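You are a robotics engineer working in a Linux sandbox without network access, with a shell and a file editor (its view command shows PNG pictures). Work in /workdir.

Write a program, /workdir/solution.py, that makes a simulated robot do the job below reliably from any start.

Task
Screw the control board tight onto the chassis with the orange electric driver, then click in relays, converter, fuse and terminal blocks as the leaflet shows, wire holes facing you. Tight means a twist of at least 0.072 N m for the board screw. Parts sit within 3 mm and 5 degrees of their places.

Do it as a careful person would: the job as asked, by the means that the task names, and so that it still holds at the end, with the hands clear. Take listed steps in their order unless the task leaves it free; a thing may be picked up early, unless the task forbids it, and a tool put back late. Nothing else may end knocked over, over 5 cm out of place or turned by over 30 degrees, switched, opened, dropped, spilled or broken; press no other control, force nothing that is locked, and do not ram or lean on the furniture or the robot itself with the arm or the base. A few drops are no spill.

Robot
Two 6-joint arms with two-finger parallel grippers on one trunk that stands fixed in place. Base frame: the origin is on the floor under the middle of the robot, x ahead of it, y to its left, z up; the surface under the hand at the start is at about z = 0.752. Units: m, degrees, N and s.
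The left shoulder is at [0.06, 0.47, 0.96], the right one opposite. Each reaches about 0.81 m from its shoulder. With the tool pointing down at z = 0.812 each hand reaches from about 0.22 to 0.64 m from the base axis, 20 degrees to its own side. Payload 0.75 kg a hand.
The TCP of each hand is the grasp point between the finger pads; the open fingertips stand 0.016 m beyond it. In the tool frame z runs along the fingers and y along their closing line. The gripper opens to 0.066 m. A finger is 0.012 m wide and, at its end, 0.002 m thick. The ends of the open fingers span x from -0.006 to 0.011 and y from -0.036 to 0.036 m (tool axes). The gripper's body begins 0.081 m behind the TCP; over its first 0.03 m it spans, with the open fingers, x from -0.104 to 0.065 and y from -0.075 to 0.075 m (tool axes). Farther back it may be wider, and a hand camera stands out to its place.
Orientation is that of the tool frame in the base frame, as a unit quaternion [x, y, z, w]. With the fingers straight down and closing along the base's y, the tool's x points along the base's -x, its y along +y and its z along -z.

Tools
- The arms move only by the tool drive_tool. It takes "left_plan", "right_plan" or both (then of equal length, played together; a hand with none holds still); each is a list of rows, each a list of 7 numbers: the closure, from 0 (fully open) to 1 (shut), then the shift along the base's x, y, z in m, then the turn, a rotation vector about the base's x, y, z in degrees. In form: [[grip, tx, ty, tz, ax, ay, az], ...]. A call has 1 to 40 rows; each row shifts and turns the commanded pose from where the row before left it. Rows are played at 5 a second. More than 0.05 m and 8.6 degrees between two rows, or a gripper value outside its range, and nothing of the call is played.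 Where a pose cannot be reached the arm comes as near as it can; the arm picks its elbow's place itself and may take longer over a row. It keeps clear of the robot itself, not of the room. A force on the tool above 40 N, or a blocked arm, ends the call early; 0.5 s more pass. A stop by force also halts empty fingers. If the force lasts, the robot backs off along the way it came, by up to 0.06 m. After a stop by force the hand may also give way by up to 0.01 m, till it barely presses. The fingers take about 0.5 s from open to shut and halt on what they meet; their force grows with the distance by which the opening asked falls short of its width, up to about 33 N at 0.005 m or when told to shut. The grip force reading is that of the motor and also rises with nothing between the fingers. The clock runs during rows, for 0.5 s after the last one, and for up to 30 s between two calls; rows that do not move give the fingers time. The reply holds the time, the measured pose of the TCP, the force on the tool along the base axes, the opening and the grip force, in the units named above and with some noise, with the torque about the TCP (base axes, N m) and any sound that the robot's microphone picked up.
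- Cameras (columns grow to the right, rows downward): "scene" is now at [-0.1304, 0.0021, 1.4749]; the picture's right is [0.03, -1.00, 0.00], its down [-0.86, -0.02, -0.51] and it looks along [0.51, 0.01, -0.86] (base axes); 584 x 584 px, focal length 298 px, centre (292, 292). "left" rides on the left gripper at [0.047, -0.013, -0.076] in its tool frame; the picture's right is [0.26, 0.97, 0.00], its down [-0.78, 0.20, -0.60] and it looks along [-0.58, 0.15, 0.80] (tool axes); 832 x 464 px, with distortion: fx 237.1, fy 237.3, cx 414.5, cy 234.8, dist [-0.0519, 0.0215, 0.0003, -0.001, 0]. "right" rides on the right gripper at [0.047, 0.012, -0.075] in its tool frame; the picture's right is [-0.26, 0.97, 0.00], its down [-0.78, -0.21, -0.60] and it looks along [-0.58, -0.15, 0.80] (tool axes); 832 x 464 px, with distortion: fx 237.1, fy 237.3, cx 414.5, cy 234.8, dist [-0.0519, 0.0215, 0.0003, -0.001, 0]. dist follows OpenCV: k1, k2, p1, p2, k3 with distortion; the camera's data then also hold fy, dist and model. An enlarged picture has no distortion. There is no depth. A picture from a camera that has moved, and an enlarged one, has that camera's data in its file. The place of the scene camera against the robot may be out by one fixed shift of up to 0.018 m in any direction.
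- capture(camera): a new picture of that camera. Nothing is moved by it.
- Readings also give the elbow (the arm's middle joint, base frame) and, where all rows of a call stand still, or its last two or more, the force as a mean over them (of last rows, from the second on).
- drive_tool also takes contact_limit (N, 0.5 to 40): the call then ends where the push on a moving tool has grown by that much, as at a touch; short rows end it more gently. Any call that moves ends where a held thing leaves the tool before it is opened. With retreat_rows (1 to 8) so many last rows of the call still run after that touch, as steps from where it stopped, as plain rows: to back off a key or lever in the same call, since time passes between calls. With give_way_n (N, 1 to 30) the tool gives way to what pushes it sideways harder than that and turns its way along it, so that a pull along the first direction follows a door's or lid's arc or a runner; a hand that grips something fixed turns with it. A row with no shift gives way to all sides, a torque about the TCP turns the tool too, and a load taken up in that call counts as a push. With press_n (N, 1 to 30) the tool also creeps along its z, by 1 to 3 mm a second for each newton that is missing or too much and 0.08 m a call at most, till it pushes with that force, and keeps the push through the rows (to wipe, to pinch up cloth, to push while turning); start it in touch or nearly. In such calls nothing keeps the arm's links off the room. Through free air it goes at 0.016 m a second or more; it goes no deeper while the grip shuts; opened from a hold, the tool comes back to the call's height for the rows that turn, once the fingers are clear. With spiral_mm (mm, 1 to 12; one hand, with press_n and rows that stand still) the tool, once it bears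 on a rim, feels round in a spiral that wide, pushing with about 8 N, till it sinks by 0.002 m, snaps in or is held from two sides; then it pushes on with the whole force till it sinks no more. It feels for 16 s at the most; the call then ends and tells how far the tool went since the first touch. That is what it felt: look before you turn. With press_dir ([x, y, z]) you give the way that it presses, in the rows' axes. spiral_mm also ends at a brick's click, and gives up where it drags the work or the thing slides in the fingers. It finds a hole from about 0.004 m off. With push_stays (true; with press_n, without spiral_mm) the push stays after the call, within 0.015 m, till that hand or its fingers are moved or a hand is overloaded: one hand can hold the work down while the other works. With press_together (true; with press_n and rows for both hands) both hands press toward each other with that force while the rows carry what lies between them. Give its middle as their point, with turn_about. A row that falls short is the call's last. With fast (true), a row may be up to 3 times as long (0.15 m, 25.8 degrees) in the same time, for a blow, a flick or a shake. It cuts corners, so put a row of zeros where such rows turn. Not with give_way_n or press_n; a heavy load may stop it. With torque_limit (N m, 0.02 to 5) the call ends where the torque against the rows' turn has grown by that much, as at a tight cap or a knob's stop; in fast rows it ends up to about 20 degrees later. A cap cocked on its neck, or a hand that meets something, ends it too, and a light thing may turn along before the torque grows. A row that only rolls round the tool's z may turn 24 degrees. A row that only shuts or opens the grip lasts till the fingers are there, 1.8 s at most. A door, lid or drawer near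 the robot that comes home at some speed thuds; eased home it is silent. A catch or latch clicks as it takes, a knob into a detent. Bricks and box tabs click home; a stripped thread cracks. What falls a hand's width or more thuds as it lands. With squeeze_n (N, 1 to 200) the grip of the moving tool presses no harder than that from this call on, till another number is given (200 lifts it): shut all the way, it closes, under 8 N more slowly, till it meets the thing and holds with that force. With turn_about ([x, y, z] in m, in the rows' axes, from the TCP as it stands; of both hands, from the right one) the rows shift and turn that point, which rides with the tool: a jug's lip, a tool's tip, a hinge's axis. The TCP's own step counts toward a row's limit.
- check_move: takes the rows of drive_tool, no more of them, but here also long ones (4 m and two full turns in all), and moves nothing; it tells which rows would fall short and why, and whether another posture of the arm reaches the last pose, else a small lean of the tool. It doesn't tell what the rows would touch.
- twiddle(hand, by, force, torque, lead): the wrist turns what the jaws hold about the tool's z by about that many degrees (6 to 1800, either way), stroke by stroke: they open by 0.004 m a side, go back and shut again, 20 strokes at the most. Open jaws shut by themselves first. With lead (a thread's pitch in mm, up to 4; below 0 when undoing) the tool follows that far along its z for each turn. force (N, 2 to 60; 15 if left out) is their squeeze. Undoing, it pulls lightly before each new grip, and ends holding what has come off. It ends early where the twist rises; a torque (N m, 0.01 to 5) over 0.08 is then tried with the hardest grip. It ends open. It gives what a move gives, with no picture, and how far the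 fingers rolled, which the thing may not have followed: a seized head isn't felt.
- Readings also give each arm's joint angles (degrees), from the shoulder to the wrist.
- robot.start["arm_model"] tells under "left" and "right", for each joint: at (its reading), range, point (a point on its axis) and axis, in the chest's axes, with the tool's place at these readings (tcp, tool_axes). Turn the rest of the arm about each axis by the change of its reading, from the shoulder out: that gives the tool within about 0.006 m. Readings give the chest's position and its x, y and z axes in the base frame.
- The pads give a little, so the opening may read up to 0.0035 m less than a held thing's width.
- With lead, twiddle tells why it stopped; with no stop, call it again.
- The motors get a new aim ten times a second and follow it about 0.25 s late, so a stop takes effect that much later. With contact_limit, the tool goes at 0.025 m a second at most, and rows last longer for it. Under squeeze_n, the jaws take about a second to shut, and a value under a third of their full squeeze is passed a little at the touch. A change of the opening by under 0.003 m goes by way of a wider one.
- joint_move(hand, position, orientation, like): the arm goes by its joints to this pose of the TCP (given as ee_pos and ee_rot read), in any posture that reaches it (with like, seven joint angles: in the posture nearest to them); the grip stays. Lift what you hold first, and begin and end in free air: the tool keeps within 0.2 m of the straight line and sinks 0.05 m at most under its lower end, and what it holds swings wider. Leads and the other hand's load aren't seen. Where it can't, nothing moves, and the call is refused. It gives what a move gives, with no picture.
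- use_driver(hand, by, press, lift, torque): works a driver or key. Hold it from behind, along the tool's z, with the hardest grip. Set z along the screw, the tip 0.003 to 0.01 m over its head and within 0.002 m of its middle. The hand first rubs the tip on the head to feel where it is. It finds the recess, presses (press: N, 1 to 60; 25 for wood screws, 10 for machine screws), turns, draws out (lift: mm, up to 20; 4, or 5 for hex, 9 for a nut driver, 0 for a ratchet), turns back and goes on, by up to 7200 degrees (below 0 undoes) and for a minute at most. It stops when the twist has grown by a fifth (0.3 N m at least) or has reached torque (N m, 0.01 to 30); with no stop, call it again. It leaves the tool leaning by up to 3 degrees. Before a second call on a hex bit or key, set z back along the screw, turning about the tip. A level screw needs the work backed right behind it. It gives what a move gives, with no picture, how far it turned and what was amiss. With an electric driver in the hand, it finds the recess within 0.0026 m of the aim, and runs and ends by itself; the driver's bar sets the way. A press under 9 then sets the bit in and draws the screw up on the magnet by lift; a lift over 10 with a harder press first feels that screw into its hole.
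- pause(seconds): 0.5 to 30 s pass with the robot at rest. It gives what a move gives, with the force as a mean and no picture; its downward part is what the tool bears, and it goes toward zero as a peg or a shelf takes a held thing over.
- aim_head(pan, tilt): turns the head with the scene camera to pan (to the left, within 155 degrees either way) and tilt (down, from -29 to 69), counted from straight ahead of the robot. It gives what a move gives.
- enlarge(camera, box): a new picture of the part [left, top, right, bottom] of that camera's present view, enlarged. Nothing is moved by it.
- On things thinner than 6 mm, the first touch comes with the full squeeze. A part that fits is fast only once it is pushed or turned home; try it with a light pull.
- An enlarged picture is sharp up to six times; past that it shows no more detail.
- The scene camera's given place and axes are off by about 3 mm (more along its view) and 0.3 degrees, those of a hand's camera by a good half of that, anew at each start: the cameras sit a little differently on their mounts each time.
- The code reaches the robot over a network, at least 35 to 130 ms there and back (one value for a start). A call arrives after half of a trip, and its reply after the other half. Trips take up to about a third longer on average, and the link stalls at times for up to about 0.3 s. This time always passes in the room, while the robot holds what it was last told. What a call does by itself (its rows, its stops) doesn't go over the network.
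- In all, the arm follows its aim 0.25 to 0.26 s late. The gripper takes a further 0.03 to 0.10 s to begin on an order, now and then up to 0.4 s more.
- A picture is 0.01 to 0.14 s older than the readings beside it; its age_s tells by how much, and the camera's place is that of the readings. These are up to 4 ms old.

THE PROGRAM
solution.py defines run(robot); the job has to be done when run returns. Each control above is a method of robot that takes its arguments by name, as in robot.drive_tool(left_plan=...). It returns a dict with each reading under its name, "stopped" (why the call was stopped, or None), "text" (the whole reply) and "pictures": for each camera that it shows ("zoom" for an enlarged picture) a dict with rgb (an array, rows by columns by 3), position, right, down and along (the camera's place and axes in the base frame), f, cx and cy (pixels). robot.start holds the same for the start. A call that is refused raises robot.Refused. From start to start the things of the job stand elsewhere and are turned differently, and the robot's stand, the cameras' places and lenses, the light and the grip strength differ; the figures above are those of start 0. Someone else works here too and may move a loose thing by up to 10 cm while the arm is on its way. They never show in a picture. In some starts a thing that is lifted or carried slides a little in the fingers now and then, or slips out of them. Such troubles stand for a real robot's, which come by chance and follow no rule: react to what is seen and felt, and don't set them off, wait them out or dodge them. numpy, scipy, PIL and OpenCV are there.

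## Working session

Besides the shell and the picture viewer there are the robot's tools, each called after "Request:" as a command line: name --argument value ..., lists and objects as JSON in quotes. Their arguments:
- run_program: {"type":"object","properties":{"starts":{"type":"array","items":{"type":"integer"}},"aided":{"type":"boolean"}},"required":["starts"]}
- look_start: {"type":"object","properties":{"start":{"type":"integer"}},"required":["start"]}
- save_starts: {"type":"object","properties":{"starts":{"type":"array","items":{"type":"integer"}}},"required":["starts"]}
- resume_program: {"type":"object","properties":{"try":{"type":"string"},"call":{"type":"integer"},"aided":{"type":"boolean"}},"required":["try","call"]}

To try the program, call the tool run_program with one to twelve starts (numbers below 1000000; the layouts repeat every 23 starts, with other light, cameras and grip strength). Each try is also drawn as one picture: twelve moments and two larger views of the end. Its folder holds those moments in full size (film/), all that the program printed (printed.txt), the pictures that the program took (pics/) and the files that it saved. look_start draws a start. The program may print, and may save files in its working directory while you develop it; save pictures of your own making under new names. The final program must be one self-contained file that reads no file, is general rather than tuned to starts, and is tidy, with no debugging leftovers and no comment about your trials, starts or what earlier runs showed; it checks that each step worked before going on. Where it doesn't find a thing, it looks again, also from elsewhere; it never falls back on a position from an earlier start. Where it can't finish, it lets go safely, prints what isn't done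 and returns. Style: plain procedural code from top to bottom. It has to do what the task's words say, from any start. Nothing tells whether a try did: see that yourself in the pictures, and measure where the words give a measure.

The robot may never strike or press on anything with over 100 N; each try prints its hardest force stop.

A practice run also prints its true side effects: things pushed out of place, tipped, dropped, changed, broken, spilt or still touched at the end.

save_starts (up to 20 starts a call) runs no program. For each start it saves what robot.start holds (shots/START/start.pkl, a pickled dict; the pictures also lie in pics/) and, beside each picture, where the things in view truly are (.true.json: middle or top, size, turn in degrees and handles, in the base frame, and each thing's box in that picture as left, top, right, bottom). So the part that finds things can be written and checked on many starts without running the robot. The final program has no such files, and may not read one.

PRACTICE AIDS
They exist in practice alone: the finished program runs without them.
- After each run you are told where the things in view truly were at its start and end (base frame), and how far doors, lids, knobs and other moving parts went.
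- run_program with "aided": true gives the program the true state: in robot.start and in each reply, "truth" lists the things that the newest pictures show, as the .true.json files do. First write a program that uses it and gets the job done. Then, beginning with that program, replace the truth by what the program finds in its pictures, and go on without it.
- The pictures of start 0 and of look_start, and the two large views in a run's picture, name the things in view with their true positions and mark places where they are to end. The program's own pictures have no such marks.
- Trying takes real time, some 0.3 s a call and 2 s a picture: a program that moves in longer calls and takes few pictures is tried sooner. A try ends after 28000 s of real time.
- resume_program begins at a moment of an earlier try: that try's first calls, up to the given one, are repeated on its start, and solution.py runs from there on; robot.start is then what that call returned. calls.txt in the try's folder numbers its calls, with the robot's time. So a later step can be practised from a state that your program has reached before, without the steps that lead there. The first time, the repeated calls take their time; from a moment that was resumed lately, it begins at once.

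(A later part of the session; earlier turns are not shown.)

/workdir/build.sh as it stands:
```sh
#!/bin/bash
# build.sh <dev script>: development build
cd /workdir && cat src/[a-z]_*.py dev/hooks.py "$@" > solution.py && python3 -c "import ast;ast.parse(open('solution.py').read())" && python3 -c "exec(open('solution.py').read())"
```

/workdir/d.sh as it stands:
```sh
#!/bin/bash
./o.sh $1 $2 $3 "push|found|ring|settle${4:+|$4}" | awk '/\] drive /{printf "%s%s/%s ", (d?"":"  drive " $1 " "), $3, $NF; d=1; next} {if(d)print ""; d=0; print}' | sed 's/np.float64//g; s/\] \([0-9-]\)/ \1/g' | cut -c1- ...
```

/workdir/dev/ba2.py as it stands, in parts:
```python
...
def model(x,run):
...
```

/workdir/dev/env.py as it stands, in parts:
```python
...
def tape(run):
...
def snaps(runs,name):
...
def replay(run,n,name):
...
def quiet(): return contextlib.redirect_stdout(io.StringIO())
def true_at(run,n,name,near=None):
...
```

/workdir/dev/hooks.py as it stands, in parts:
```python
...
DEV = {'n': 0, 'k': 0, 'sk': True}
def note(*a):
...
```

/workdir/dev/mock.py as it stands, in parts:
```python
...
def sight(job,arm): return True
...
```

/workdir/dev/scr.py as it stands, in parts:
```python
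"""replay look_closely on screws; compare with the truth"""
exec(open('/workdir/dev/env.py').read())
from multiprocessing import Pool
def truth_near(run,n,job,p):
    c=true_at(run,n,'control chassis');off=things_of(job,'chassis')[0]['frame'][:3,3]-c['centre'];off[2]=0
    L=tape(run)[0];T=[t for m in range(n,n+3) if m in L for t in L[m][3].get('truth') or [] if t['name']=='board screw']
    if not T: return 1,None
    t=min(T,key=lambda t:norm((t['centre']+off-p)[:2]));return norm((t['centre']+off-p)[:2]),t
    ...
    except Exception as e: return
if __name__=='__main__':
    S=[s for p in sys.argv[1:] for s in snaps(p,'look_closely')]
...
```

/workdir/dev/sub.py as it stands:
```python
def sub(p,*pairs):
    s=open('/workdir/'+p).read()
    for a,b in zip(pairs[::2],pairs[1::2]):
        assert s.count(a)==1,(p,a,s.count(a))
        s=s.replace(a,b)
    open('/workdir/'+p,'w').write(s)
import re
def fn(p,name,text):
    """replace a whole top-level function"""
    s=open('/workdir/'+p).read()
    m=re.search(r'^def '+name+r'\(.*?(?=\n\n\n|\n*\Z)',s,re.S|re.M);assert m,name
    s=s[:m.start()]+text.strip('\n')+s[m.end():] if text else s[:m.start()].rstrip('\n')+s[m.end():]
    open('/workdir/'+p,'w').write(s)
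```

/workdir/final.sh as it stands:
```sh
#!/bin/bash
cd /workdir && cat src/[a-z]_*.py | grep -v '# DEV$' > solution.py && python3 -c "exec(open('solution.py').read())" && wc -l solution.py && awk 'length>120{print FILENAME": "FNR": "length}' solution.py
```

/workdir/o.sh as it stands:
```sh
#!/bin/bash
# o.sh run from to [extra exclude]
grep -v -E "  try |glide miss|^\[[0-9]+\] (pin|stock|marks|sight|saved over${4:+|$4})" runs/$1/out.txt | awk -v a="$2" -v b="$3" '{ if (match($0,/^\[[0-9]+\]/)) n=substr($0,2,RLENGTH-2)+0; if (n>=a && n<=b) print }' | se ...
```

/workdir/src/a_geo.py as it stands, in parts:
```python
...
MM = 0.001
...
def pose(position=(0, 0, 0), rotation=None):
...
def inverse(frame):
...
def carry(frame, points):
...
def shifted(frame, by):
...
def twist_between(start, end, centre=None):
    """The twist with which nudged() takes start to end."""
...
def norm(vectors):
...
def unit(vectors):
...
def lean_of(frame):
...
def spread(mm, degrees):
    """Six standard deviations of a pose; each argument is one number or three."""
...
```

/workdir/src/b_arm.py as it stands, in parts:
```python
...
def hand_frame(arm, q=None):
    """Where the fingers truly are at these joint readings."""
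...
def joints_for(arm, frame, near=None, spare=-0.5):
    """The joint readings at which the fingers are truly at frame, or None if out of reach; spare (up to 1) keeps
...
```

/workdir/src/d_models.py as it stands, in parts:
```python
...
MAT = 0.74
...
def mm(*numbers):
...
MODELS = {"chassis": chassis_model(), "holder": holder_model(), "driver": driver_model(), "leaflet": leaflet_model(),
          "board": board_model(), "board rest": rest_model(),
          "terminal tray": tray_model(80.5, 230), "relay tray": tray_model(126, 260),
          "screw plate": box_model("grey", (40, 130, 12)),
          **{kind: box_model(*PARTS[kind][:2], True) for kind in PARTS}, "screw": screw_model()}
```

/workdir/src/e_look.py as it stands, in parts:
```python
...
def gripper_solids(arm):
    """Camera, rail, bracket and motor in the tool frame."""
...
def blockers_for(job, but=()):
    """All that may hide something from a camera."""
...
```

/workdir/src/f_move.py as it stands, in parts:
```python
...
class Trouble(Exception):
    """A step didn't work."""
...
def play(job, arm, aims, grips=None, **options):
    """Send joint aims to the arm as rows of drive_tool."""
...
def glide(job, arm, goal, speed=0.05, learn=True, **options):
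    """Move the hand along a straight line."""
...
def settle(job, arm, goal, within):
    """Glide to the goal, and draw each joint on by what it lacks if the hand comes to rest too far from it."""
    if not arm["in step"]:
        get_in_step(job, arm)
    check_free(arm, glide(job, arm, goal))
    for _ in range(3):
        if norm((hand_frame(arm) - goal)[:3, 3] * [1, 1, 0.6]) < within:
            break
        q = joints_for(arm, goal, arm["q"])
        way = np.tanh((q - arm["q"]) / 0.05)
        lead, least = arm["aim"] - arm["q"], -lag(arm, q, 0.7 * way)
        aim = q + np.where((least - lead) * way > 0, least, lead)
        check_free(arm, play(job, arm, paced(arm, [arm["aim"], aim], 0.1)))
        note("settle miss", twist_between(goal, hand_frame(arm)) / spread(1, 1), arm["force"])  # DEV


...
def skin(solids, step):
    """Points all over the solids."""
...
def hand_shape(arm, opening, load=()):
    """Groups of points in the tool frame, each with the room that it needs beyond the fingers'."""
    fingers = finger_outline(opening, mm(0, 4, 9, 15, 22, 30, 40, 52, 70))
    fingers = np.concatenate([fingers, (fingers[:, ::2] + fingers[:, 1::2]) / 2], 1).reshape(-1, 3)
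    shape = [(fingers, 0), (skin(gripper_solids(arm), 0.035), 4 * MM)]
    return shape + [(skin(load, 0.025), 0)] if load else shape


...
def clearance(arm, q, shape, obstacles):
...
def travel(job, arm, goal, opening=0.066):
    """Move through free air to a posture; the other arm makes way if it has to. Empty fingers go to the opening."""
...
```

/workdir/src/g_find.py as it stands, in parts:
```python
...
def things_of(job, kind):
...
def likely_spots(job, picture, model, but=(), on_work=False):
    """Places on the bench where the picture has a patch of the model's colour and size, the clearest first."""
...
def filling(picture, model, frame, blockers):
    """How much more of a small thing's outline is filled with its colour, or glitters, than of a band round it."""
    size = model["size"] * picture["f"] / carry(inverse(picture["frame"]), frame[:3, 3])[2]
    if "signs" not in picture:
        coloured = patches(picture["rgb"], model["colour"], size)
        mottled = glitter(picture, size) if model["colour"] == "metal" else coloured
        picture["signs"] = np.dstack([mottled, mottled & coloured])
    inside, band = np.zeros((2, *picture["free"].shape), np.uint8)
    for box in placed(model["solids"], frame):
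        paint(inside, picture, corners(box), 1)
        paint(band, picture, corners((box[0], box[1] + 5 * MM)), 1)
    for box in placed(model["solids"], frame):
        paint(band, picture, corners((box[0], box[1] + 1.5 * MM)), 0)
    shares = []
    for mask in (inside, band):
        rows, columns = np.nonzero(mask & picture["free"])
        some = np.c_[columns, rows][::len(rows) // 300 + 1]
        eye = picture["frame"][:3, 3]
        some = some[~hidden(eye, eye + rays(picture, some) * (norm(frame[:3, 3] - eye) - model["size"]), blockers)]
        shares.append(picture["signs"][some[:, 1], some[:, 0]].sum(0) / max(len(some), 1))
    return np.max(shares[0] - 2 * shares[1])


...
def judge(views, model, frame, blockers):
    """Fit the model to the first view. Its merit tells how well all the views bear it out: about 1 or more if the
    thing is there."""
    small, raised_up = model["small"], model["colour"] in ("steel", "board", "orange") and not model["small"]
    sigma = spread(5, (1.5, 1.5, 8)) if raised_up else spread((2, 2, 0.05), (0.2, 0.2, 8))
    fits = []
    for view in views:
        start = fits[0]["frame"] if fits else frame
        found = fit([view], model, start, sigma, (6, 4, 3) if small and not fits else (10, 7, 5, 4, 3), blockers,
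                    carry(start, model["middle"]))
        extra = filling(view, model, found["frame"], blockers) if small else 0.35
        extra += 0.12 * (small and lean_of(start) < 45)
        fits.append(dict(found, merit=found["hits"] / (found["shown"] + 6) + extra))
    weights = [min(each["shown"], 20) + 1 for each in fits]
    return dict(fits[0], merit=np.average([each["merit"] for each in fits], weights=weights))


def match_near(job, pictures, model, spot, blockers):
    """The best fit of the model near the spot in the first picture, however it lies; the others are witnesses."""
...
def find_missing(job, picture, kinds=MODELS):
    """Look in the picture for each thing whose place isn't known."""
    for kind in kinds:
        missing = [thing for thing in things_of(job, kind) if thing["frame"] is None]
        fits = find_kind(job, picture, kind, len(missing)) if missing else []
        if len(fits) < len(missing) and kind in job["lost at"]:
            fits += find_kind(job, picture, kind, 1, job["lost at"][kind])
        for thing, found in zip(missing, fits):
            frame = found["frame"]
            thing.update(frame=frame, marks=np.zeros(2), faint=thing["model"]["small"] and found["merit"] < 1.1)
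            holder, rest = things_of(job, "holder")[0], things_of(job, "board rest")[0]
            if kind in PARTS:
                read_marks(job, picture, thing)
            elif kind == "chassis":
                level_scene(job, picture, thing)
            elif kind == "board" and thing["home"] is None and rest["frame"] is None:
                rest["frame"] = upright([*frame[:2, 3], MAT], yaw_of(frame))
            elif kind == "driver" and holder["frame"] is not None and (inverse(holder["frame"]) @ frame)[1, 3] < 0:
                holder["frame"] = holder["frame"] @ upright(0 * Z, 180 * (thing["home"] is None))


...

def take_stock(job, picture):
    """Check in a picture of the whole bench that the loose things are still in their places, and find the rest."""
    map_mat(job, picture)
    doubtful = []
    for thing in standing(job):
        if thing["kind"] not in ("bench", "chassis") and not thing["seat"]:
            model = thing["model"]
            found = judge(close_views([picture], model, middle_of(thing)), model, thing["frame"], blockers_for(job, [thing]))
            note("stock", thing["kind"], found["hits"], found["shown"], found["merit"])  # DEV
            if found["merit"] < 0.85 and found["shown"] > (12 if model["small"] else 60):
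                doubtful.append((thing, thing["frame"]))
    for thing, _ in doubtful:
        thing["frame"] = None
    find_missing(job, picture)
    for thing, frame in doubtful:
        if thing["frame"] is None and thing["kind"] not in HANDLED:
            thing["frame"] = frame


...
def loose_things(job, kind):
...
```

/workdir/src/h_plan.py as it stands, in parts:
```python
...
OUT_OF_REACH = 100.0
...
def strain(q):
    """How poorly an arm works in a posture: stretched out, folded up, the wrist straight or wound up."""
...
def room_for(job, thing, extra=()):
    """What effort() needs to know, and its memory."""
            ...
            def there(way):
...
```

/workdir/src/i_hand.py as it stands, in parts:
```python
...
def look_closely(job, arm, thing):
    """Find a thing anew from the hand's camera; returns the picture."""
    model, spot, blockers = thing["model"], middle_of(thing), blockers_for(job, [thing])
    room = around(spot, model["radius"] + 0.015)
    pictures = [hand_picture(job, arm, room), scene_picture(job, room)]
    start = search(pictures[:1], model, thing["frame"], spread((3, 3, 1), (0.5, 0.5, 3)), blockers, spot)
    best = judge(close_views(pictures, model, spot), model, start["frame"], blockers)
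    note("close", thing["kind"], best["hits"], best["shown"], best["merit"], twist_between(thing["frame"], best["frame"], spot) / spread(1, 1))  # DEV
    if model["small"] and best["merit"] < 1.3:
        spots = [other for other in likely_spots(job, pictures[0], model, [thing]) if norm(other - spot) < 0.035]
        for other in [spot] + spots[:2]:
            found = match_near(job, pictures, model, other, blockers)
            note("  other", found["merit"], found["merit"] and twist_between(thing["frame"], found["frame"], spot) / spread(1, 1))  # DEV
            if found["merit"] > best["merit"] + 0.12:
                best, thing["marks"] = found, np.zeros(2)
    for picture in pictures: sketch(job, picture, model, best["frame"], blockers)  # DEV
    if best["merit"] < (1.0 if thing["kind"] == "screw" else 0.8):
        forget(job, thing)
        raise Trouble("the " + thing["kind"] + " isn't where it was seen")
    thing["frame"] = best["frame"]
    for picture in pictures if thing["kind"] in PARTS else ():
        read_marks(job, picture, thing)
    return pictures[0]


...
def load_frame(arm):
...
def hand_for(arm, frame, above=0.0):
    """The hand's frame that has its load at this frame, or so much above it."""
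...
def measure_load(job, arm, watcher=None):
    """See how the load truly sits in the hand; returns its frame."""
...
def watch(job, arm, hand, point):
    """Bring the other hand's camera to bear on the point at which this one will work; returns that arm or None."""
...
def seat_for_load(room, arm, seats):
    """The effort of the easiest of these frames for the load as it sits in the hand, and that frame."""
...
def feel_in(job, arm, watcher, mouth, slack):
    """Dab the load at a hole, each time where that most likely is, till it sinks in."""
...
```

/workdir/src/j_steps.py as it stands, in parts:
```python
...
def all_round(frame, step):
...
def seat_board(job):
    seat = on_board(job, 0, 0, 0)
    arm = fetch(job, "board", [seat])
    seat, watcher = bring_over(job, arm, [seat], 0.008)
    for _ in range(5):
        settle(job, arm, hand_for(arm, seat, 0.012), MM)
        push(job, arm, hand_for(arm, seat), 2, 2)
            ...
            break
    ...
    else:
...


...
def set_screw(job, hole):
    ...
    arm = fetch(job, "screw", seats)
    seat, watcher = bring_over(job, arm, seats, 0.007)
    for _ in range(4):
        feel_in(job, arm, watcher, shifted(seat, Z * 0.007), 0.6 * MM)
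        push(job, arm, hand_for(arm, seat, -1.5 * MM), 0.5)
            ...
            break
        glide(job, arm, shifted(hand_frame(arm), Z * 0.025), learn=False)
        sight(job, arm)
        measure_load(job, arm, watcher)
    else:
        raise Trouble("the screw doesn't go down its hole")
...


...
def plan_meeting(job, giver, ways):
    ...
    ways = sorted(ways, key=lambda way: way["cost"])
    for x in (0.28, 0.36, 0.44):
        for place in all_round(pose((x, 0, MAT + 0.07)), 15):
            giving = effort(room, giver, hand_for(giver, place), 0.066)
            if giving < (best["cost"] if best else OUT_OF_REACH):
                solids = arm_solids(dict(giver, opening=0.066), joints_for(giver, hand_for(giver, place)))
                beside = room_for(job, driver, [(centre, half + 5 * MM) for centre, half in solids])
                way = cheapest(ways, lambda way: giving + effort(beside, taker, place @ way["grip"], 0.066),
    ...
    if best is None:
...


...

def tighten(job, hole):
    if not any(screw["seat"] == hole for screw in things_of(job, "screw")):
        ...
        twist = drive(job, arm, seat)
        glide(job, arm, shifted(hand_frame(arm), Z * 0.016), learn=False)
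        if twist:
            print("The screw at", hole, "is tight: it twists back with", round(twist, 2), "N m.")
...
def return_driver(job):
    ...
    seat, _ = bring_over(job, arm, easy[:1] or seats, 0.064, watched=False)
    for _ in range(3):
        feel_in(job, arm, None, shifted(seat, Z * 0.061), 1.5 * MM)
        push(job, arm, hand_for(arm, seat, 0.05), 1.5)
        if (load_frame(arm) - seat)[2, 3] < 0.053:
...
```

```bash
cd /workdir && python3 - <<'E'
import sys
sys.path.insert(0,'dev')
from sub import *
sub('src/i_hand.py','< (1.0 if thing["kind"] == "screw" else 0.8):','< 0.8:')
E
cat > dev/scr2.py <<'E'
"""all screw candidates in surveys against the truth"""
exec(open('/workdir/dev/env.py').read())
from multiprocessing import Pool
def one(rn):
    run,n=rn
    try:
        B=[];b0=take_stock
        def ts(job,p): B.append(p);b0(job,p)
        globals()['take_stock']=ts
        with quiet(): job,a,r=replay(run,n,'survey')
        globals()['take_stock']=b0
        for t in loose_things(job,'screw'): t['frame']=None
        p=B[0];m=MODELS['screw'];bl=blockers_for(job);L=tape(run)[0];e=DEV['n']
        c=true_at(run,e,'control chassis');off=things_of(job,'chassis')[0]['frame'][:3,3]-c['centre'];off[2]=0
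        T={tuple(t['centre']):t['tilt'] for k in range(n,e+1) if k in L for t in L[k][3].get('truth') or [] if t['name']=='board screw' and t['centre'][2]<.76}
        out={k:(0,-1) for k in T};F=[(0,)]
        for i,s in enumerate(likely_spots(job,p,m)[:18]):
            f=match_near(job,[p],m,s,bl)
            if not f['merit']: continue
            x=carry(f['frame'],mm(0,0,10))-off;k=[k for k in T if norm((k-x)[:2])<.012]
            if k: out[k[0]]=max(out[k[0]],(round(float(f['merit']),2),i,*(['!lean'] if abs(lean_of(f['frame'])-T[k[0]])>30 else [])))
            else: F.append((round(float(f['merit']),2),*x[:2].round(3).tolist()))
        return run,n,[(k,T[k],v) for k,v in out.items()],max(F),i+1
    except Exception as e: return run,n,[],(0,repr(e)),0
if __name__=='__main__':
    S=[s for p in sys.argv[1:] for s in snaps(p,'survey')];S=[s for i,s in enumerate(S) if i<2 or S[i-2][0]!=s[0]]
    with Pool(2) as P: R=P.map(one,S,chunksize=2)
    print(len(R),np.percentile([v[0] for r in R for k,t,v in r[2]],[0,5,10,50]),'rank',np.bincount([v[1]+1 for r in R for k,t,v in r[2]]),'spots',np.mean([r[4] for r in R]))
    for r in R:
        odd=[(k,t,v) for k,t,v in r[2] if v[0]<1.1 or len(v)>2 or t>30]
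        if odd or r[3][0]>.8: print(r[0],r[1],odd,'false',r[3])
E
time python3 dev/scr2.py '028*' '03*'
```

```text
52 [0.   1.15 1.28 1.53] rank [ 5 38 37 37 30  1  0  0  1  0  1] spots 15.538461538461538
028_start63 6 [((0.511, -0.383, 0.743), 81, (1.16, 3))] false (0.91, 0.488, -0.168)
028_start63 113 [((0.511, -0.383, 0.743), 81, (1.19, 3))] false (1.0, 0.686, 0.475)
028_start70 6 [] false (0.94, 0.681, 0.194)
028_start70 741 [] false (0.99, 0.556, -0.166)
028_start71 6 [((0.389, -0.276, 0.747), 81, (1.22, 2))] false (1.07, 0.476, 0.544)
028_start71 330 [] false (1.06, 0.476, 0.545)
028_start74 6 [] false (1.01, 0.552, 0.184)
030_start73 6 [] false (0.94, 0.457, 0.41)
030_start75 6 [] false (0.95, 0.541, -0.259)
030_start77 6 [] false (1.05, 0.479, 0.143)
030_start80 6 [] false (0.99, 0.491, -0.109)
030_start80 548 [] false (1.05, 0.518, 0.595)
030_start81 459 [] false (0.99, 0.495, -0.543)
030_start84 6 [((0.447, -0.268, 0.754), 0, (1.32, 0, '!lean'))] false (1.13, 0.531, 0.193)
030_start85 6 [] false (0.98, 0.521, 0.434)
030_start85 453 [] false (0.94, 0.52, 0.434)
030_start87 6 [] false (0.96, 0.495, 0.434)
031_start101 6 [] false (0.88, 0.679, 0.317)
031_start102 6 [((0.404, -0.309, 0.743), 81, (0, -1))] false (0.94, 0.492, -0.207)
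031_start102 176 [((0.404, -0.309, 0.743), 81, (0, -1))] false (0.93, 0.436, -0.208)
031_start105 6 [] false (1.05, 0.383, -0.11)
031_start106 6 [] false (0.86, 0.575, 0.399)
031_start111 6 [] false (0.91, 0.429, -0.152)
031_start111 558 [] false (0.9, 0.43, -0.151)
031_start112 6 [] false (1.04, 0.65, 0.201)
031_start115 6 [] false (1.19, 0.54, -0.203)
031_start117 6 [((0.389, -0.276, 0.747), 81, (1.15, 0))] false (0.81, 0.593, 0.303)
031_start117 150 [((0.389, -0.276, 0.747), 81, (1.17, 1))] false (0.84, 0.443, -0.109)
031_start90 6 [] false (1.02, 0.443, -0.356)
031_start91 6 [] false (0.92, 0.41, -0.452)
031_start91 448 [] false (0.89, 0.535, 0.182)
031_start99 6 [] false (0.95, 0.371, -0.141)
031_start99 538 [] false (1.01, 0.474, 0.491)
032_start102 6 [((0.404, -0.309, 0.743), 81, (0, -1))] false (0.91, 0.59, -0.154)
032_start102 193 [((0.404, -0.309, 0.743), 81, (0, -1))] false (0.92, 0.492, -0.209)
032_start117 6 [((0.389, -0.276, 0.747), 81, (1.13, 0))] false (0.92, 0.444, -0.109)
032_start117 276 [((0.325, -0.294, 0.743), 81, (1.3, 0))] false (0.9, 0.481, 0.546)
032_start118 6 [] false (0.86, 0.632, 0.192)
032_start119 6 [] false (1.12, 0.299, 0.182)
032_start119 53 [] false (0.84, 0.446, -0.262)
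032_start120 6 [] false (1.17, 0.507, -0.406)
032_start121 6 [] false (1.1, 0.683, 0.143)
032_start121 442 [] false (1.21, 0.581, 0.397)
032_start122 6 [] false (0.93, 0.394, 0.265)
032_start123 6 [] false (0.99, 0.584, 0.142)
032_start123 377 [] false (0.92, 0.421, -0.265)
032_start124 6 [] false (1.02, 0.434, -0.108)
032_start125 6 [((0.536, -0.45, 0.75), 0, (1.49, 0, '!lean')), ((0.404, -0.309, 0.743), 81, (0, -1))] false (1.12, 0.589, -0.153)
032_start126 6 [((0.624, 0.02, 0.75), 0, (1.42, 1, '!lean'))] false (1.0, 0.516, 0.596)
032_start127 6 [] false (1.32, 0.481, 0.298)
real	4m3.862s
user	6m56.261s
sys	0m10.002s
```

```bash
cd /workdir && python3 - <<'E'
import sys
sys.path.insert(0,'dev')
from sub import *
sub('src/g_find.py','''        picture["signs"] = np.dstack([mottled, mottled & coloured])
''','''        picture["signs"] = np.dstack([mottled * (0.5 + 0.5 * coloured), mottled & coloured])
''','''        extra += 0.12 * (small and lean_of(start) < 45)
''','''        extra += 0.1 * (model["colour"] == "metal") + 0.12 * (small and lean_of(start) < 45)
''')
E
sed -i 's/r\[3\]\[0\]>.8:/r[3][0]>.95:/' dev/scr2.py; python3 dev/scr.py '02*' '03*' | sed -E 's/[0-9]+s[0-9]+\/[0-9]+://g'; python3 dev/scr2.py '028*' '03*'
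```

```text
standing 179 [1.18 1.3  1.41 1.55] wrong lean []
lying 0.96(20/52!) 1.07(35/51!) 1.14(22/60) 1.15(29/75) 1.15(39/83) 1.18(36/78) 1.19(31/71) 1.21(29/72) 1.23(45/77) 1.24(28/78) 1.25(47/78) 1.25(53/77) 1.27(51/75) 1.27(49/75) 1.29(57/76) 1.33(35/62)
false 0.40(11/38) 0.40(4/4) 0.43(10/33) 0.44(5/10) 0.47(11/33) 0.48(0/17) 0.48(4/4) 0.49(17/44) 0.50(39/92) 0.51(23/79) 0.51(0/17) 0.51(25/71) 0.52(21/78) 0.53(23/83) 0.53(23/81) 0.54(11/37) 0.54(25/46) 0.55(23/43) 0.56(29/54) 0.57(19/34) 0.57(22/40) 0.58(23/40) 0.58(25/43) 0.59(15/45) 0.59(23/38) 0.60(18/39) 0.61(11/38) 0.61(13/47) 0.68(32/76)
52 [0.   1.05 1.22 1.41] rank [ 5 38 37 37 30  1  0  0  1  0  1] spots 15.538461538461538
028_start63 6 [((0.511, -0.383, 0.743), 81, (1.0, 3))] false (0.81, 0.488, -0.168)
028_start63 113 [((0.511, -0.383, 0.743), 81, (1.02, 3))] false (0.81, 0.682, 0.482)
028_start71 6 [((0.389, -0.276, 0.747), 81, (1.14, 2))] false (0.86, 0.476, 0.544)
028_start71 330 [] false (0.98, 0.277, -0.071)
030_start84 6 [((0.447, -0.268, 0.754), 0, (1.32, 0, '!lean'))] false (0.97, 0.531, 0.193)
031_start102 6 [((0.404, -0.309, 0.743), 81, (0, -1)), ((0.536, -0.45, 0.75), 0, (1.42, 1, '!lean'))] false (0.82, 0.496, -0.212)
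031_start102 176 [((0.404, -0.309, 0.743), 81, (0, -1))] false (0.9, 0.436, -0.208)
031_start117 6 [((0.389, -0.276, 0.747), 81, (1.09, 0))] false (0.77, 0.459, -0.56)
031_start117 150 [((0.389, -0.276, 0.747), 81, (1.1, 1))] false (0.74, 0.443, -0.109)
032_start102 6 [((0.404, -0.309, 0.743), 81, (0, -1))] false (0.8, 0.644, 0.241)
032_start102 193 [((0.404, -0.309, 0.743), 81, (0, -1))] false (0.82, 0.492, -0.209)
032_start117 6 [((0.389, -0.276, 0.747), 81, (1.02, 0))] false (0.82, 0.444, -0.109)
032_start117 276 [((0.325, -0.294, 0.743), 81, (1.08, 0))] false (0.79, 0.445, -0.11)
032_start120 6 [] false (1.02, 0.436, -0.187)
032_start125 6 [((0.536, -0.45, 0.75), 0, (1.43, 0, '!lean')), ((0.404, -0.309, 0.743), 81, (0, -1))] false (0.92, 0.589, -0.153)
032_start126 6 [((0.624, 0.02, 0.75), 0, (1.26, 1, '!lean'))] false (0.84, 0.491, -0.108)
032_start127 6 [] false (1.04, 0.481, 0.298)
```

```bash
cd /workdir && cat > /tmp/t.py <<'E'
exec(open('/workdir/dev/env.py').read())
for run,n0 in (('032_start118',400),('032_start121',281),('032_start125',375),('032_start126',333)):
    L=tape(run)[0];print(run)
    for n in range(n0-1,n0+3):
        l=L[n];h=[k for k in l[2] if 'plan' in k]
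        if not h: continue
        h=h[0][:-5];r=l[3]
        print(' ',n,h,(np.cumsum(np.array(l[2][h+'_plan'])[:,1:4],0)[[0,1,2,3,-1]]*1000).round().astype(int).tolist() if len(l[2][h+'_plan'])>3 else '',r[h+'_ee_pos'],r[h+'_contact_force'],r[h+'_ft_torque'][2],[(t['centre'],t['tilt']) for t in r.get('truth',[]) if t['name'] in('electric cross screwdriver','control chassis')])
E
python3 /tmp/t.py; ./o.sh 032_start126 38 125 "settle|push|ring" | cut -c1-150 | head -40
```

```text
032_start118
  399 right [[1, 1, 4], [2, 2, 13], [3, 2, 21], [4, 3, 25], [3, 0, 3]] [0.5519, 0.077, 0.9379] [-1.3, -1.3, 6.1] 0.01 [([0.543, 0.099, 0.926], 0)]
  400 right [[0, 0, 3], [0, 1, 8], [1, 1, 13], [1, 1, 19], [1, 2, 64]] [0.5517, 0.0772, 0.9375] [2.8, 3.6, -7.7] 0.07 [([0.543, 0.099, 0.926], 0)]
  401 right [[-5, 1, -1], [-14, 0, -3], [-22, -5, -3], [-29, -13, -3], [65, -386, 13]] [0.6164, -0.3045, 0.9866] [4.9, 1.9, -5.4] -0.05 [([0.623, -0.288, 0.981], 1)]
032_start121
  280 right [[-1, 3, 12], [-2, 3, 12], [-3, 3, 6], [-4, 2, 1], [-5, 1, -5]] [0.5785, -0.1531, 0.9441] [1.6, -0.1, 7.7] 0.04 [([0.594, -0.151, 0.926], 1)]
  281 right [[2, 0, 9], [5, 1, 26], [7, 1, 35], [7, 0, 44], [7, 1, 53]] [0.5768, -0.152, 0.944] [2.7, 1.2, -10.5] 0.03 [([0.593, -0.15, 0.926], 0)]
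  282 left [[10, 14, 6], [29, 43, 19], [46, 74, 32], [62, 108, 46], [-231, 671, 204]] [0.2618, 0.6101, 1.0917] [1.2, 0.1, 1.0] -0.01 [([0.594, -0.151, 0.939], 1)]
  283 right [[-1, -1, 9], [-4, -2, 27], [-7, -4, 45], [-16, 18, 46], [-126, 196, -1]] [0.4522, 0.0423, 0.971] [-1.9, -2.7, -2.4] -0.03 [([0.466, 0.049, 0.956], 1)]
032_start125
  374 right [[1, 1, 5], [1, 2, 14], [2, 3, 23], [3, 4, 27], [1, 2, 5]] [0.5441, 0.086, 0.9392] [-2.2, -2.1, 11.4] 0.0 [([0.542, 0.1, 0.926], 1)]
  375 right [[0, 0, 2], [0, 1, 7], [0, 1, 12], [0, 2, 17], [-1, 3, 64]] [0.5434, 0.0865, 0.939] [3.9, 4.1, -7.8] 0.03 [([0.542, 0.101, 0.926], 1)]
  376 right [[-1, -3, -1], [-6, -10, -1], [-12, -19, -2], [-21, -29, -2], [73, -383, 22]] [0.6184, -0.2941, 0.9972] [4.3, 2.2, -5.5] -0.04 [([0.625, -0.287, 0.985], 1)]
032_start126
  332 right [[1, 6, 14], [2, 5, 14], [1, 3, 6], [0, 1, -1], [0, 1, -1]] [0.4133, -0.0021, 0.9799] [0.5, -0.3, 9.4] 0.26 [([0.417, 0.0, 0.925], 0)]
  333 right [[1, 1, 9], [2, 3, 26], [2, 4, 35], [2, 4, 43], [2, 4, 51]] [0.4097, -0.0027, 0.9807] [0.4, 1.1, -8.3] 0.09 [([0.414, 0.0, 0.926], 1)]
  334 right [[13, 1, 0], [38, 3, 1], [64, 4, 1], [90, 3, 1], [128, -2, 1]] [0.5421, -0.0033, 1.0073] [-4.5, -4.5, -3.7] -0.05 [([0.546, 0.001, 0.954], 2)]
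  335 left [[3, -1, -2], [9, -4, -5], [15, -8, -7], [22, -13, -8], [57, -56, 1]] [0.4301, 0.0786, 0.8765] [-1.7, 2.0, 1.1] 0.03 [([0.547, 0.001, 0.954], 2)]
[38] saved step03 t=62 cpu=18
[38] STEP 3 fetch out what is hard to reach
[42] close screw 6 18 0.838 [-4.75 -5.5 -0.08 0. 0.01 -2.35]
[42] other 0.941 [-4.13 -5.6 0. -0. -0. -6.25]
[42] other 1.21 [-7.68 -1.1 8. 114.91 -6.55 -132.21]
[46] close orange terminal block 54 70 1.57 [0.59 0.99 -0.35 0.12 -0.06 0.8 ]
[50] close screw 57 90 1.7 [-1.31 1.07 -0.02 -0.06 0.01 -0.78]
[52] near 108 0.593 0.761 [-0.41 -0.39 0.2 -0.06 -0.44 0.08]
[55] opening 8 9 [1.99 0.53 -0.85 -0.2 0.19 0.39]
[56] plan screw [0.63 0.02 0.75] early cost 1.71 pitch 45 skew 0
[61] load 43 0.705 [-0.96 0.24 -0.44 -0.59 -1.51 0.62] tip [-1.26 0.51 -0.07]
[64] saved step04 t=104 cpu=39
[64] STEP 4 seat the board
[64] plan board [0.39 0.4 0.76] left cost 0.00789 pitch 3.22 width 0.0344 skew 0 stop None
[68] close board 338 433 1.17 [-2.07 -1.12 2.76 0.09 0.28 0.03]
[70] near 637 0.762 0.801 [-0.2 -0.21 0.01 -0.05 -0.18 0.01]
[72] opening 33.5 34.4 [0.4 -0.97 -0.3 0.01 0.1 0.06]
[80] load 847 0.731 [0.13 0.13 6.15 -0.26 1.52 -0.11] tip [0.62 0.21 6.15]
[85] load 866 0.749 [0.22 0.03 0.67 0.08 0.09 -0.08] tip [0.27 -0. 0.67]
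[92] load 620 0.776 [0.21 -0.11 -0.28 -0.82 -0.55 -0.22] tip [-0.04 0.26 -0.28]
[96] load 848 0.735 [-0.26 -0.13 0.21 -0.06 -0.13 0.09] tip [-0.32 -0.1 0.21]
[104] load 548 0.808 [0. 0.45 0.01 0.06 0.01 0.11] tip [0. 0.43 0.01]
[109] seated board 716 0.789 [-0.18 -0.34 0.19 0.04 -0.31 -0.02]
[109] saved step05 t=154 cpu=51
[109] STEP 5 set a screw at (63, 100)
[109] plan screw [0.33 0.16 0.75] left cost 0.0101 pitch 0.483 width 0.009 skew 0 stop None
[114] close screw 19 48 0.653 [-1.61 -1.67 0.15 0.09 -0.07 0.11]
[114] other 1.01 [4.72 -10.01 -8.42 57.85 59.7 -23.52]
[114] other 1.03 [4.63 -10.08 -8.42 58.05 59.53 -23.81]
[114] plan screw [0.43 -0.08 0.75] left cost 0.669 pitch 30 width 0.009 skew 0 stop None
[118] close screw 53 74 1.64 [-0.67 -0.15 -0.37 -0.06 -0.2 1.81]
[120] near 113 0.743 0.818 [0.13 -0.09 -0.1 -0.64 -0.7 0.15]
[122] opening 8 9 [1.28 -0.91 -0.2 0.07 0.25 0.31]
```

```bash
cd /workdir && python3 - <<'E'
import sys
sys.path.insert(0,'dev')
from sub import *
sub('src/g_find.py','''            thing.update(frame=frame, marks=np.zeros(2), faint=thing["model"]["small"] and found["merit"] < 1.1)
''','''            faint = thing["model"]["small"] and (found["merit"] < 1.1 or lean_of(frame) > 45)
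            thing.update(frame=frame, marks=np.zeros(2), faint=faint)
''')
sub('src/f_move.py','''    shape = [(fingers, 0), (skin(gripper_solids(arm), 0.035), 4 * MM)]
    return shape + [(skin(load, 0.025), 0)] if load else shape
''','''    if "skin" not in arm:
        arm["skin"] = [(skin([box], 0.012), 3 * MM) for box in gripper_solids(arm)]
    return [(fingers, 0)] + arm["skin"] + ([(skin(load, 0.015), 0)] if load else [])
''','''        if norm((hand_frame(arm) - goal)[:3, 3] * [1, 1, 0.6]) < within:
            break
''','''        miss = (hand_frame(arm) - goal)[:3, 3]
        if norm(miss * [1, 1, 0.6]) < within:
            break
        if arm["force"] @ unit(miss) > 13:
            raise Trouble("something is in the way of the " + arm["name"] + " hand")
''')
sub('src/j_steps.py','''        glide(job, arm, shifted(hand_frame(arm), Z * 0.016), learn=False)
        if twist:''','''        draw_out(job, arm)
        if twist:''','''def tighten(job, hole):''','''def draw_out(job, arm):
    """Lift the bit out of the screw's head, and wait for it if it sticks there."""
    goal = shifted(hand_frame(arm), Z * 0.016)
    glide(job, arm, goal, learn=False)
    for _ in range(5):
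        if (goal - hand_frame(arm))[2, 3] > 0.009:
            play(job, arm, [arm["aim"]] * 2)
            note("sticks", (goal - hand_frame(arm))[2, 3] * 1000, arm["force"])  # DEV


def tighten(job, hole):''','''    for x in (0.28, 0.36, 0.44):
        for place in all_round(pose((x, 0, MAT + 0.07)), 15):
''','''    places = [place for x in (0.28, 0.36, 0.44) for place in all_round(pose((x, 0, MAT + 0.07)), 15)]
    for spare in mm(5, 0, -3):
        for place in [] if best else places:
''','''half + 5 * MM) for centre''','''half + spare) for centre''',
'''    seat, watcher = bring_over(job, arm, seats, 0.007)
    for _ in range(4):
        feel_in(''','''    for _ in range(3):
        seat, watcher = bring_over(job, arm, seats, 0.007)
        feel_in(''','''        glide(job, arm, shifted(hand_frame(arm), Z * 0.025), learn=False)
        sight(job, arm)
        measure_load(job, arm, watcher)
''','''        glide(job, arm, shifted(hand_frame(arm), Z * 0.025), learn=False)
        measure_load(job, arm, watcher)
''')
fn('src/i_hand.py','bring_over','''
def choose_seat(job, arm, seats):
    """The easiest of the seats for the load as it sits in the hand, or else one that it only just gets to."""
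    room, grip = room_for(job, arm["load"]), inverse(arm["hold"])
    cost, seat = seat_for_load(room, arm, seats)
    if cost < OUT_OF_REACH:
        return seat
    postures = [(joints_for(arm, seat @ grip), seat) for seat in seats]
    postures = [(q, seat) for q, seat in postures if q is not None
                and clearance(arm, q, hand_shape(arm, arm["opening"]), room["obstacles"]) > -3 * MM]
    if not postures:
        raise Trouble("the " + arm["load"]["kind"] + " doesn't sit well in the hand")
    return min(postures, key=lambda entry: strain(entry[0]))[1]


def bring_over(job, arm, seats, depth=0.0, watched=True):
    """Carry the load to just over the easiest of the seats, which lie so deep under their mouth, and measure it there;
    anew if it has moved in the hand. Returns that seat and the arm that looks on."""
    thing = arm["load"]
    for _ in range(3):
        seat = choose_seat(job, arm, seats)
        q = joints_for(arm, hand_for(arm, seat, depth + 0.022), joints_for(arm, hand_for(arm, seat)))
        if q is None:
            raise Trouble("the " + arm["name"] + " hand doesn't reach")
        travel(job, arm, q)
        watcher = watch(job, arm, hand_for(arm, seat), seat[:3, 3] + Z * depth) if watched else None
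        if not thing["model"]["small"]:
            sight(job, arm)
            measure_load(job, arm, watcher)
        glide(job, arm, hand_for(arm, seat, depth + (0.019 if thing["kind"] == "screw" else 0.008)))
        sight(job, arm)
        before = load_frame(arm)
        if norm(twist_between(before, measure_load(job, arm, watcher)) / spread(3, 5)) < 1:
            break
    return seat, watcher
''')
E
grep -n '"force"' src/b_arm.py; cat dev/mock.py | head -60; python3 - <<'E'
import re,glob,numpy as np
M=[]
for f in glob.glob('/workdir/runs/03[012]*/out.txt'):
    T=open(f).read().split('\n')
    for l,nx in zip(T,T[1:]):
        m=re.match(r'\[(\d+)\] (glide|settle) miss \[(.*?)\] \[(.*?)\]',l)
        if m and 'settle miss' in nx: v=np.array(m[3].split(),float)[:3];F=np.array(m[4].split(),float);M.append((round(F@v/np.linalg.norm(v),1),f.split('/')[-2],m[1],v,F))
M.sort(key=lambda m:-m[0]);print(len(M))
for m in M[:9]: print(*m)
E
```

```text
133:        arm["opening"], arm["force"] = reply[name + "_opening"], np.array(reply[name + "_contact_force"])
"""whole job on a kinematic stand-in, vision stubbed: checks reach, routes and plans"""
exec(open('/workdir/dev/env.py').read())
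import io,contextlib,traceback
NAMES={'white converter':'converter','red fuse carrier':'fuse','board screw':'screw','control board':'board','control chassis':'chassis','electric cross screwdriver':'driver'}
class Mock:
    class Refused(Exception): pass
    def __init__(s,start): s.start=start;s.r={'t':0};s.rows=0;s.calls=0
def truth_of(s):
    T={}
    for c in ['scene','left','right']:
        for t in json.load(open(f'/workdir/shots/{s}/pics/000_{c}.true.json'))['things']:
            if 'centre' in t: T[t['name'],tuple(t['centre'])]=t
    return list(T.values())
def make(s):
    robot=Mock(pickle.load(open(f'/workdir/shots/{s}/start.pkl','rb')));job=new_job(robot);rng=np.random.default_rng(s+int(os.environ.get('SEED',0))*100)
    job['things'][0]['model']={'solids':[solid(0*Z,(3,3,MAT)),solid(0 * Z, (2 * DECK_FRONT, 1.3, DECK_TOP))]}
    for t in truth_of(s):
        k=NAMES.get(t['name'],t['name'])
        L=[x for x in things_of(job,k) if x['frame'] is None]
        if not L: continue
        z={'board':.7616,'chassis':.752,'driver':.746}.get(k,t['foot_top_z'][0])
        f=upright([*t['centre'][:2],z],t['yaw']+90)
        if k=='screw' and t['tilt']>45: f=upright([*t['centre'][:2],z+.004],rng.uniform(0,360))@pose(rotation=turn(Y,82))@pose(-Z*.012)
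        L[0]['frame']=f;L[0]['marks']=np.ones(2)
    c,d=things_of(job,'chassis')[0],things_of(job,'driver')[0]
    if c['frame'] is None: c['frame']=pose(d['frame'][:3,3]+mm(-141,288,6))
    d['frame']=pose(c['frame'][:3,3]+mm(145.5,-288,-6))
    things_of(job,'holder')[0]['frame']=pose(d['frame'][:3,3]+mm(0,-43,-6))
    things_of(job,'leaflet')[0]['frame']=pose(c['frame'][:3,3]+mm(255,40,-12))
    things_of(job,'board rest')[0]['frame']=shifted(things_of(job,'board')[0]['frame'],-Z*.0216)
    for i,x in enumerate(things_of(job,'screw')):
        if x['frame'] is None: x['frame']=upright(c['frame'][:3,3]+mm(-150+20*i,-230-75*i,-8),rng.uniform(0,360))@pose(rotation=turn(Y,82))@pose(-Z*.012)
    for x in job['things']:
        if x['frame'] is None and x['kind'] in PARTS: x['frame']=upright(c['frame'][:3,3]+mm(-50,-500,-12),20);x['marks']=np.ones(2)
    g=bench_grid(.004,MAT+.003);job['bench']=np.uint8((g[...,0]>c['frame'][0,3]-.2)&(np.abs(g[...,1]-c['frame'][1,3])<.65))
    job['bare']=np.uint8(np.min([distances(g.reshape(-1,3),packed([b]))[0] for b in solids_of(standing(job)[1:])],0).reshape(g.shape[:2])>.004)
    for a in job['arms']:
        a['error']=rng.normal(size=len(ERROR_SIGMA))*ERROR_SIGMA*.6;a['q']=a['park'].copy();a['aim']=a['q'].copy();a['in step']=True
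    return job
WORST=[]
def play(job,arm,aims,grips=None,**o):
    r=job['robot'];r.rows+=len(aims);r.calls+=1
    for a in aims:
        st=twist_between(chain(arm,arm['aim'])[0],chain(arm,a)[0]);assert norm(st[:3])<.05 and np.degrees(norm(st[3:]))<8.6,st
        arm['aim']=np.array(a)
    if grips is not None: arm['grip']=grips[-1]
    arm['q']=arm['aim'].copy();arm['opening']=arm['width'] if arm['grip']==1 else (1-arm['grip'])*.066
    job['heard']='snap'
    return {'stopped':None}
def lag(a,q,w): return np.zeros(6)
def push(job,arm,goal,force,rest=1,stir=0):
    q=joints_for(arm,goal,arm['q'])
    if q is None: raise Trouble('push reach')
    return play(job,arm,paced(arm,[arm['aim'],q],.02)+[q]*2)
def drive(job,arm,seat): push(job,arm,hand_for(arm,seat),3);note('drive q',arm['name'],arm['q']);return .4
def sight(job,arm): return True
def survey(job):
    for a in job['arms']: park(job,a)
def look_closely(job,arm,thing): return None
def hand_picture(*a,**k): return None
1007
20.7 032_start117 261 [ 4.52  5.31 15.19] [ 0.7  2.4 21.7]
13.5 032_start117 260 [ 4.66  4.95 15.24] [-0.3  0.6 14.7]
6.5 032_start119 368 [-0.19 -1.98 -3.74] [-3.5 -5.  -4.5]
6.4 032_start121 359 [-0.41  0.39 -3.46] [ 1.2  0.8 -6.5]
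6.2 032_start102 325 [-0.13 -0.46 -3.49] [-1.1  0.4 -6.3]
6.2 030_start77 306 [-2.25 -1.1  -3.47] [-3.4 -3.3 -4.4]
6.0 031_start112 372 [-0.92 -0.06 -4.76] [-0.3 -0.8 -6. ]
5.9 031_start95 334 [ 0.22 -0.48 -3.65] [ 0.5  0.9 -6.1]
5.7 032_start102 402 [ 0.02 -1.33 -3.66] [ 0.6  0.1 -6.1]
```

```bash
cd /workdir && sed -i 's/unit(miss) > 13:/unit(miss) > 11:/' src/f_move.py && tail -22 dev/mock.py | cut -c1-200 && (python3 dev/mock.py $(seq 0 11) > /tmp/m1.txt 2>&1 & python3 dev/mock.py $(seq 12 22) > /tmp/m2.txt 2>&1; wait); cat /tmp/m1.txt /tmp/m2.txt | cut -c1-220
```

```text
measure_tip=forget=hole_is_empty=save
_close=close_on
def close_on(job,arm,thing,grip,width): arm['width']=width;_close(job,arm,thing,grip,width)
_watch=watch
def watch(job,arm,*a):
    w=_watch(job,arm,*a)
    if w is None: print('While: no watcher',arm['load']['kind'])
    return w
if __name__=='__main__':
  for s in map(int,sys.argv[1:]):
    job=make(s);o=io.StringIO();t0=time.time();steps=steps_of(job)[3:]
    with contextlib.redirect_stdout(o):
        try:
            for st in steps:
                note('STEP',st[0],time.time()-t0)
                try: st[1](job,*st[2:])
                except Trouble as e: print('While',st[0],e);tidy_up(job)
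            stand_down(job)
        except Exception: print('While crash',traceback.format_exc()[-500:].replace('\n','|'))
    L=o.getvalue().split('\n');open('/tmp/mock_%d.txt'%s,'w').write(o.getvalue())
    costs=[(float(l.split('cost ')[1].split()[0]),l.split('plan ')[1].split(' [')[0]) for l in L if '] plan ' in l]
    print(s,things_of(job,'chassis')[0]['frame'][:2,3],'cpu %.0f sim %.0f'%(time.time()-t0,job['robot'].rows*.2+job['robot'].calls*.65),'stops',sum('] plan ' in l and 'stop None' not in l for l in L),
0 | [ 0.43 -0.05] | cpu 25 sim 546 | stops | 1 | over | 0 | []
1 | [0.53 0.  ] | cpu 43 sim 658 | stops | 3 | over | 2 | [(11.2, 'blue relay')] | : no watcher yellow relay | : no watcher blue relay
2 | [0.43 0.1 ] | cpu 37 sim 614 | stops | 1 | over | 2 | []
3 | [0.48 0.  ] | cpu 32 sim 509 | stops | 0 | over | 0 | []
4 | [ 0.43 -0.05] | cpu 39 sim 565 | stops | 1 | over | 0 | [(14.2, 'blue relay')]
5 | [0.48 0.  ] | cpu 40 sim 588 | stops | 3 | over | 0 | []
6 | [ 0.53 -0.05] | cpu 35 sim 608 | stops | 3 | over | 0 | [(6.19, 'board')] | : no watcher yellow relay
7 | [0.43 0.05] | cpu 34 sim 620 | stops | 1 | over | 2 | []
8 | [ 0.43 -0.05] | cpu 30 sim 570 | stops | 2 | over | 0 | [(9.31, 'blue relay')]
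9 | [0.48 0.1 ] | cpu 29 sim 553 | stops | 1 | over | 2 | []
10 | [0.48 0.  ] | cpu 26 sim 599 | stops | 1 | over | 2 | []
11 | [0.48 0.1 ] | cpu 51 sim 644 | stops | 3 | over | 2 | [(11.7, 'orange terminal block')]
12 | [ 0.43 -0.15] | cpu 25 sim 576 | stops | 1 | over | 0 | [(6.08, 'blue relay')]
13 | [0.43 0.1 ] | cpu 37 sim 588 | stops | 0 | over | 2 | []
14 | [ 0.43 -0.05] | cpu 33 sim 540 | stops | 1 | over | 0 | [] | : no watcher yellow relay
15 | [0.48 0.  ] | cpu 47 sim 572 | stops | 3 | over | 0 | []
16 | [0.48 0.  ] | cpu 44 sim 578 | stops | 2 | over | 0 | []
17 | [0.48 0.05] | cpu 45 sim 650 | stops | 2 | over | 2 | [(9.02, 'grey terminal block')]
18 | [0.43 0.  ] | cpu 36 sim 567 | stops | 2 | over | 0 | []
19 | [0.48 0.1 ] | cpu 29 sim 570 | stops | 0 | over | 2 | []
20 | [0.48 0.  ] | cpu 21 sim 517 | stops | 1 | over | 0 | []
21 | [ 0.43 -0.15] | cpu 27 sim 585 | stops | 2 | over | 0 | [(9.46, 'blue relay')]
22 | [0.48 0.  ] | cpu 32 sim 645 | stops | 3 | over | 2 | [(11.4, 'blue relay'), (9.15, 'green terminal block')]
```

```bash
cd /workdir && echo '{"resume":"032_start126/job_*step13.pkl","upto":14}' > dev/cfg.json && ./build.sh dev/full.py
```

```text
(no output)
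```

Request:
resume_program --try "032_start126" --call 468 --aided true

```text
start 126: the program ran to its end; ended at 631 s after 34 calls; force stops 0; side effects: none; picture: runs/033_start126/film.png
truly, at the start (base frame, m): control board middle [0.384, 0.392, 0.775], turned -93.0 degrees; board screw middle [0.624, 0.02, 0.75], turned -70.0 degrees; board screw middle [0.43, -0.08, 0.75], turned 51.0 degrees; board screw middle [0.339, -0.335, 0.75], turned -23.0 degrees; blue relay middle [0.733, 0.499, 0.757], turned 124.0 degrees; yellow relay middle [0.565, 0.426, 0.761], turned 53.0 degrees; yellow relay middle [0.559, 0.509, 0.761], turned 5.0 degrees; blue relay middle [0.566, 0.56, 0.761], turned 159.0 degrees; white converter middle [0.632, 0.105, 0.749], turned -67.0 degrees; red fuse carrier middle [0.672, 0.436, 0.753], turned -132.0 degrees; grey terminal block middle [0.341, 0.027, 0.751], turned -31.0 degrees; green terminal block middle [0.542, -0.235, 0.751], turned -127.0 degrees; orange terminal block middle [0.615, -0.108, 0.751], turned -174.0 degrees; control chassis middle [0.48, 0.1, 0.765], turned -90.0 degrees; terminal tray middle [0.465, -0.22, 0.744], turned -90.0 degrees; electric cross screwdriver middle [0.624, -0.188, 0.899], turned -90.0 degrees
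truly, at the end (base frame, m): control board middle [0.48, 0.101, 0.785], turned -90.0 degrees; board screw middle [0.543, 0.2, 0.766], turned -84.0 degrees; blue relay middle [0.733, 0.499, 0.757], turned 124.0 degrees; yellow relay middle [0.565, 0.426, 0.761], turned 53.0 degrees; yellow relay middle [0.559, 0.509, 0.761], turned 5.0 degrees; blue relay middle [0.566, 0.56, 0.761], turned 159.0 degrees; white converter middle [0.632, 0.105, 0.749], turned -67.0 degrees; red fuse carrier middle [0.672, 0.436, 0.753], turned -132.0 degrees; grey terminal block middle [0.341, 0.027, 0.751], turned -31.0 degrees; green terminal block middle [0.542, -0.235, 0.751], turned -127.0 degrees; orange terminal block middle [0.615, -0.108, 0.751], turned -174.0 degrees; board rest middle [0.384, 0.392, 0.75], turned -93.0 degrees
truly, parts that move: way bar (green end pushed in: it drives in; red: o slides from -5 (shut) to 5 (open) mm: 5 at the start, 5 to 5 on the way, 5 at the end; electric cross screwdriver shaft turns from 0 (shut) to 360 (open) degrees: -0 at the start, -12020.4 to -0 on the way, -12020.4 at the end
done 14 of 14
```

```bash
cd /workdir && ./d.sh $(ls runs | tail -1) 0 999 | head -30; echo '{}' > dev/cfg.json; ./final.sh | tail -n +2 | awk -F: '{print $2}' | while read n; do sed -n ${n}p solution.py; done; python3 - <<'E'
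import re,ast
s=open('/workdir/solution.py').read();t=ast.parse(s)
names=[n.name for n in t.body if isinstance(n,(ast.FunctionDef,ast.ClassDef))]+[x.id for n in t.body if isinstance(n,ast.Assign) for tt in n.targets for x in ast.walk(tt) if isinstance(x,ast.Name)]
used=[x.id for x in ast.walk(t) if isinstance(x,ast.Name) and isinstance(x.ctx,ast.Load)]
print('unused',[n for n in names if n not in used])
for f in ast.walk(t):
    if isinstance(f,ast.FunctionDef):
        st={x.id for x in ast.walk(f) if isinstance(x,ast.Name) and isinstance(x.ctx,ast.Store)}|{a.arg for a in f.args.args};ld={x.id for x in ast.walk(f) if isinstance(x,ast.Name) and isinstance(x.ctx,ast.Load)}
        if st-ld-{'_'}: print(f.name,st-ld-{'_'})
E
```

```text
[468] STEP 13 put the driver back
[468] meeting 1.62 [0.28 0. 0.81 90 [0. 0. 0.2] [0.71 0. -0.71]
[472] load 163 0.637 [0.28 -0.67 -1.86 -0.22 -2.79 -0.5 ] tip [-4.96 -1.02 2.36]
[477] offered 52 0.839 [0.55 -0.13 -2.12 -0.1 0.08 0.42]
[479] opening 42 42 [0.95 0.72 -0.2 -0.27 0.21 -0.1 ]
[484] load 201 0.807 [-1.78 -0.2 -0.66 0.25 0.22 0.16] tip [-1.26 -0.42 -1.19]
[488] load 186 0.778 [0.91 -0.12 -0.88 -0.98 -0.25 -0.32] tip [0.33 1.45 -0.29]
[492] load 195 0.819 [0.19 0.2 -0.17 -0.33 -0.13 -0.46] tip [-0.11 -0.12 0.14]
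[494] dab 0 [0. 0.] [0.21 -0.67 -3.72]
[495] deeper [0.48 -0.3 -6.84]
[501] seated driver 243 0.953 [-0.32 2.54 -0.49 -0.96 -0.14 -0.63]
[501] saved step14 t=626 cpu=7
[502] saved end t=631 cpu=7
    solids = [solid(0 * Z, mm(1, 1, 86)), solid(mm(0, 0, 86), mm(24, 24, 26)), solid(mm(-5, 0, 98.0), mm(51.1, 7.7, 8.3)),
             *(rectangle_edges(way * 21.1 * MM + Z * 0.158, mm(27, 64.5), "black", 10, axes=(X, Z, way)) for way in (Y, -Y))]
            found = judge(close_views([picture], model, middle_of(thing)), model, thing["frame"], blockers_for(job, [thing]))
            onward = finish["cost"] if finish else 26 + lean_of(stop) / 15 - 2 * norm(twist_between(thing["frame"], stop))
                return unit(eye - middle) @ front > 0.45 and sees(arm, q, around(middle + front * 0.007, 0.006), blockers)
    ways_out = [backed_off(thing["kind"], hand), shifted(hand, -0.05 * hand[:3, 2]), backed_off(thing["kind"], hand, 0.5)]
    return {"cost": 0, "thing": arm["load"], "arm": arm, "grip": inverse(arm["hold"]), "width": arm["width"], "stop": None}
        sides = [stops for stops in stops_for(job, thing) if stops and seat_for_load(room, arm, stops)[0] < OUT_OF_REACH]
        if clearance(arm, arm["q"], present_shape(arm), obstacles_for(job)) < 0.012 and line_joints(arm, arm["q"], goal):
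unused ['run']
```

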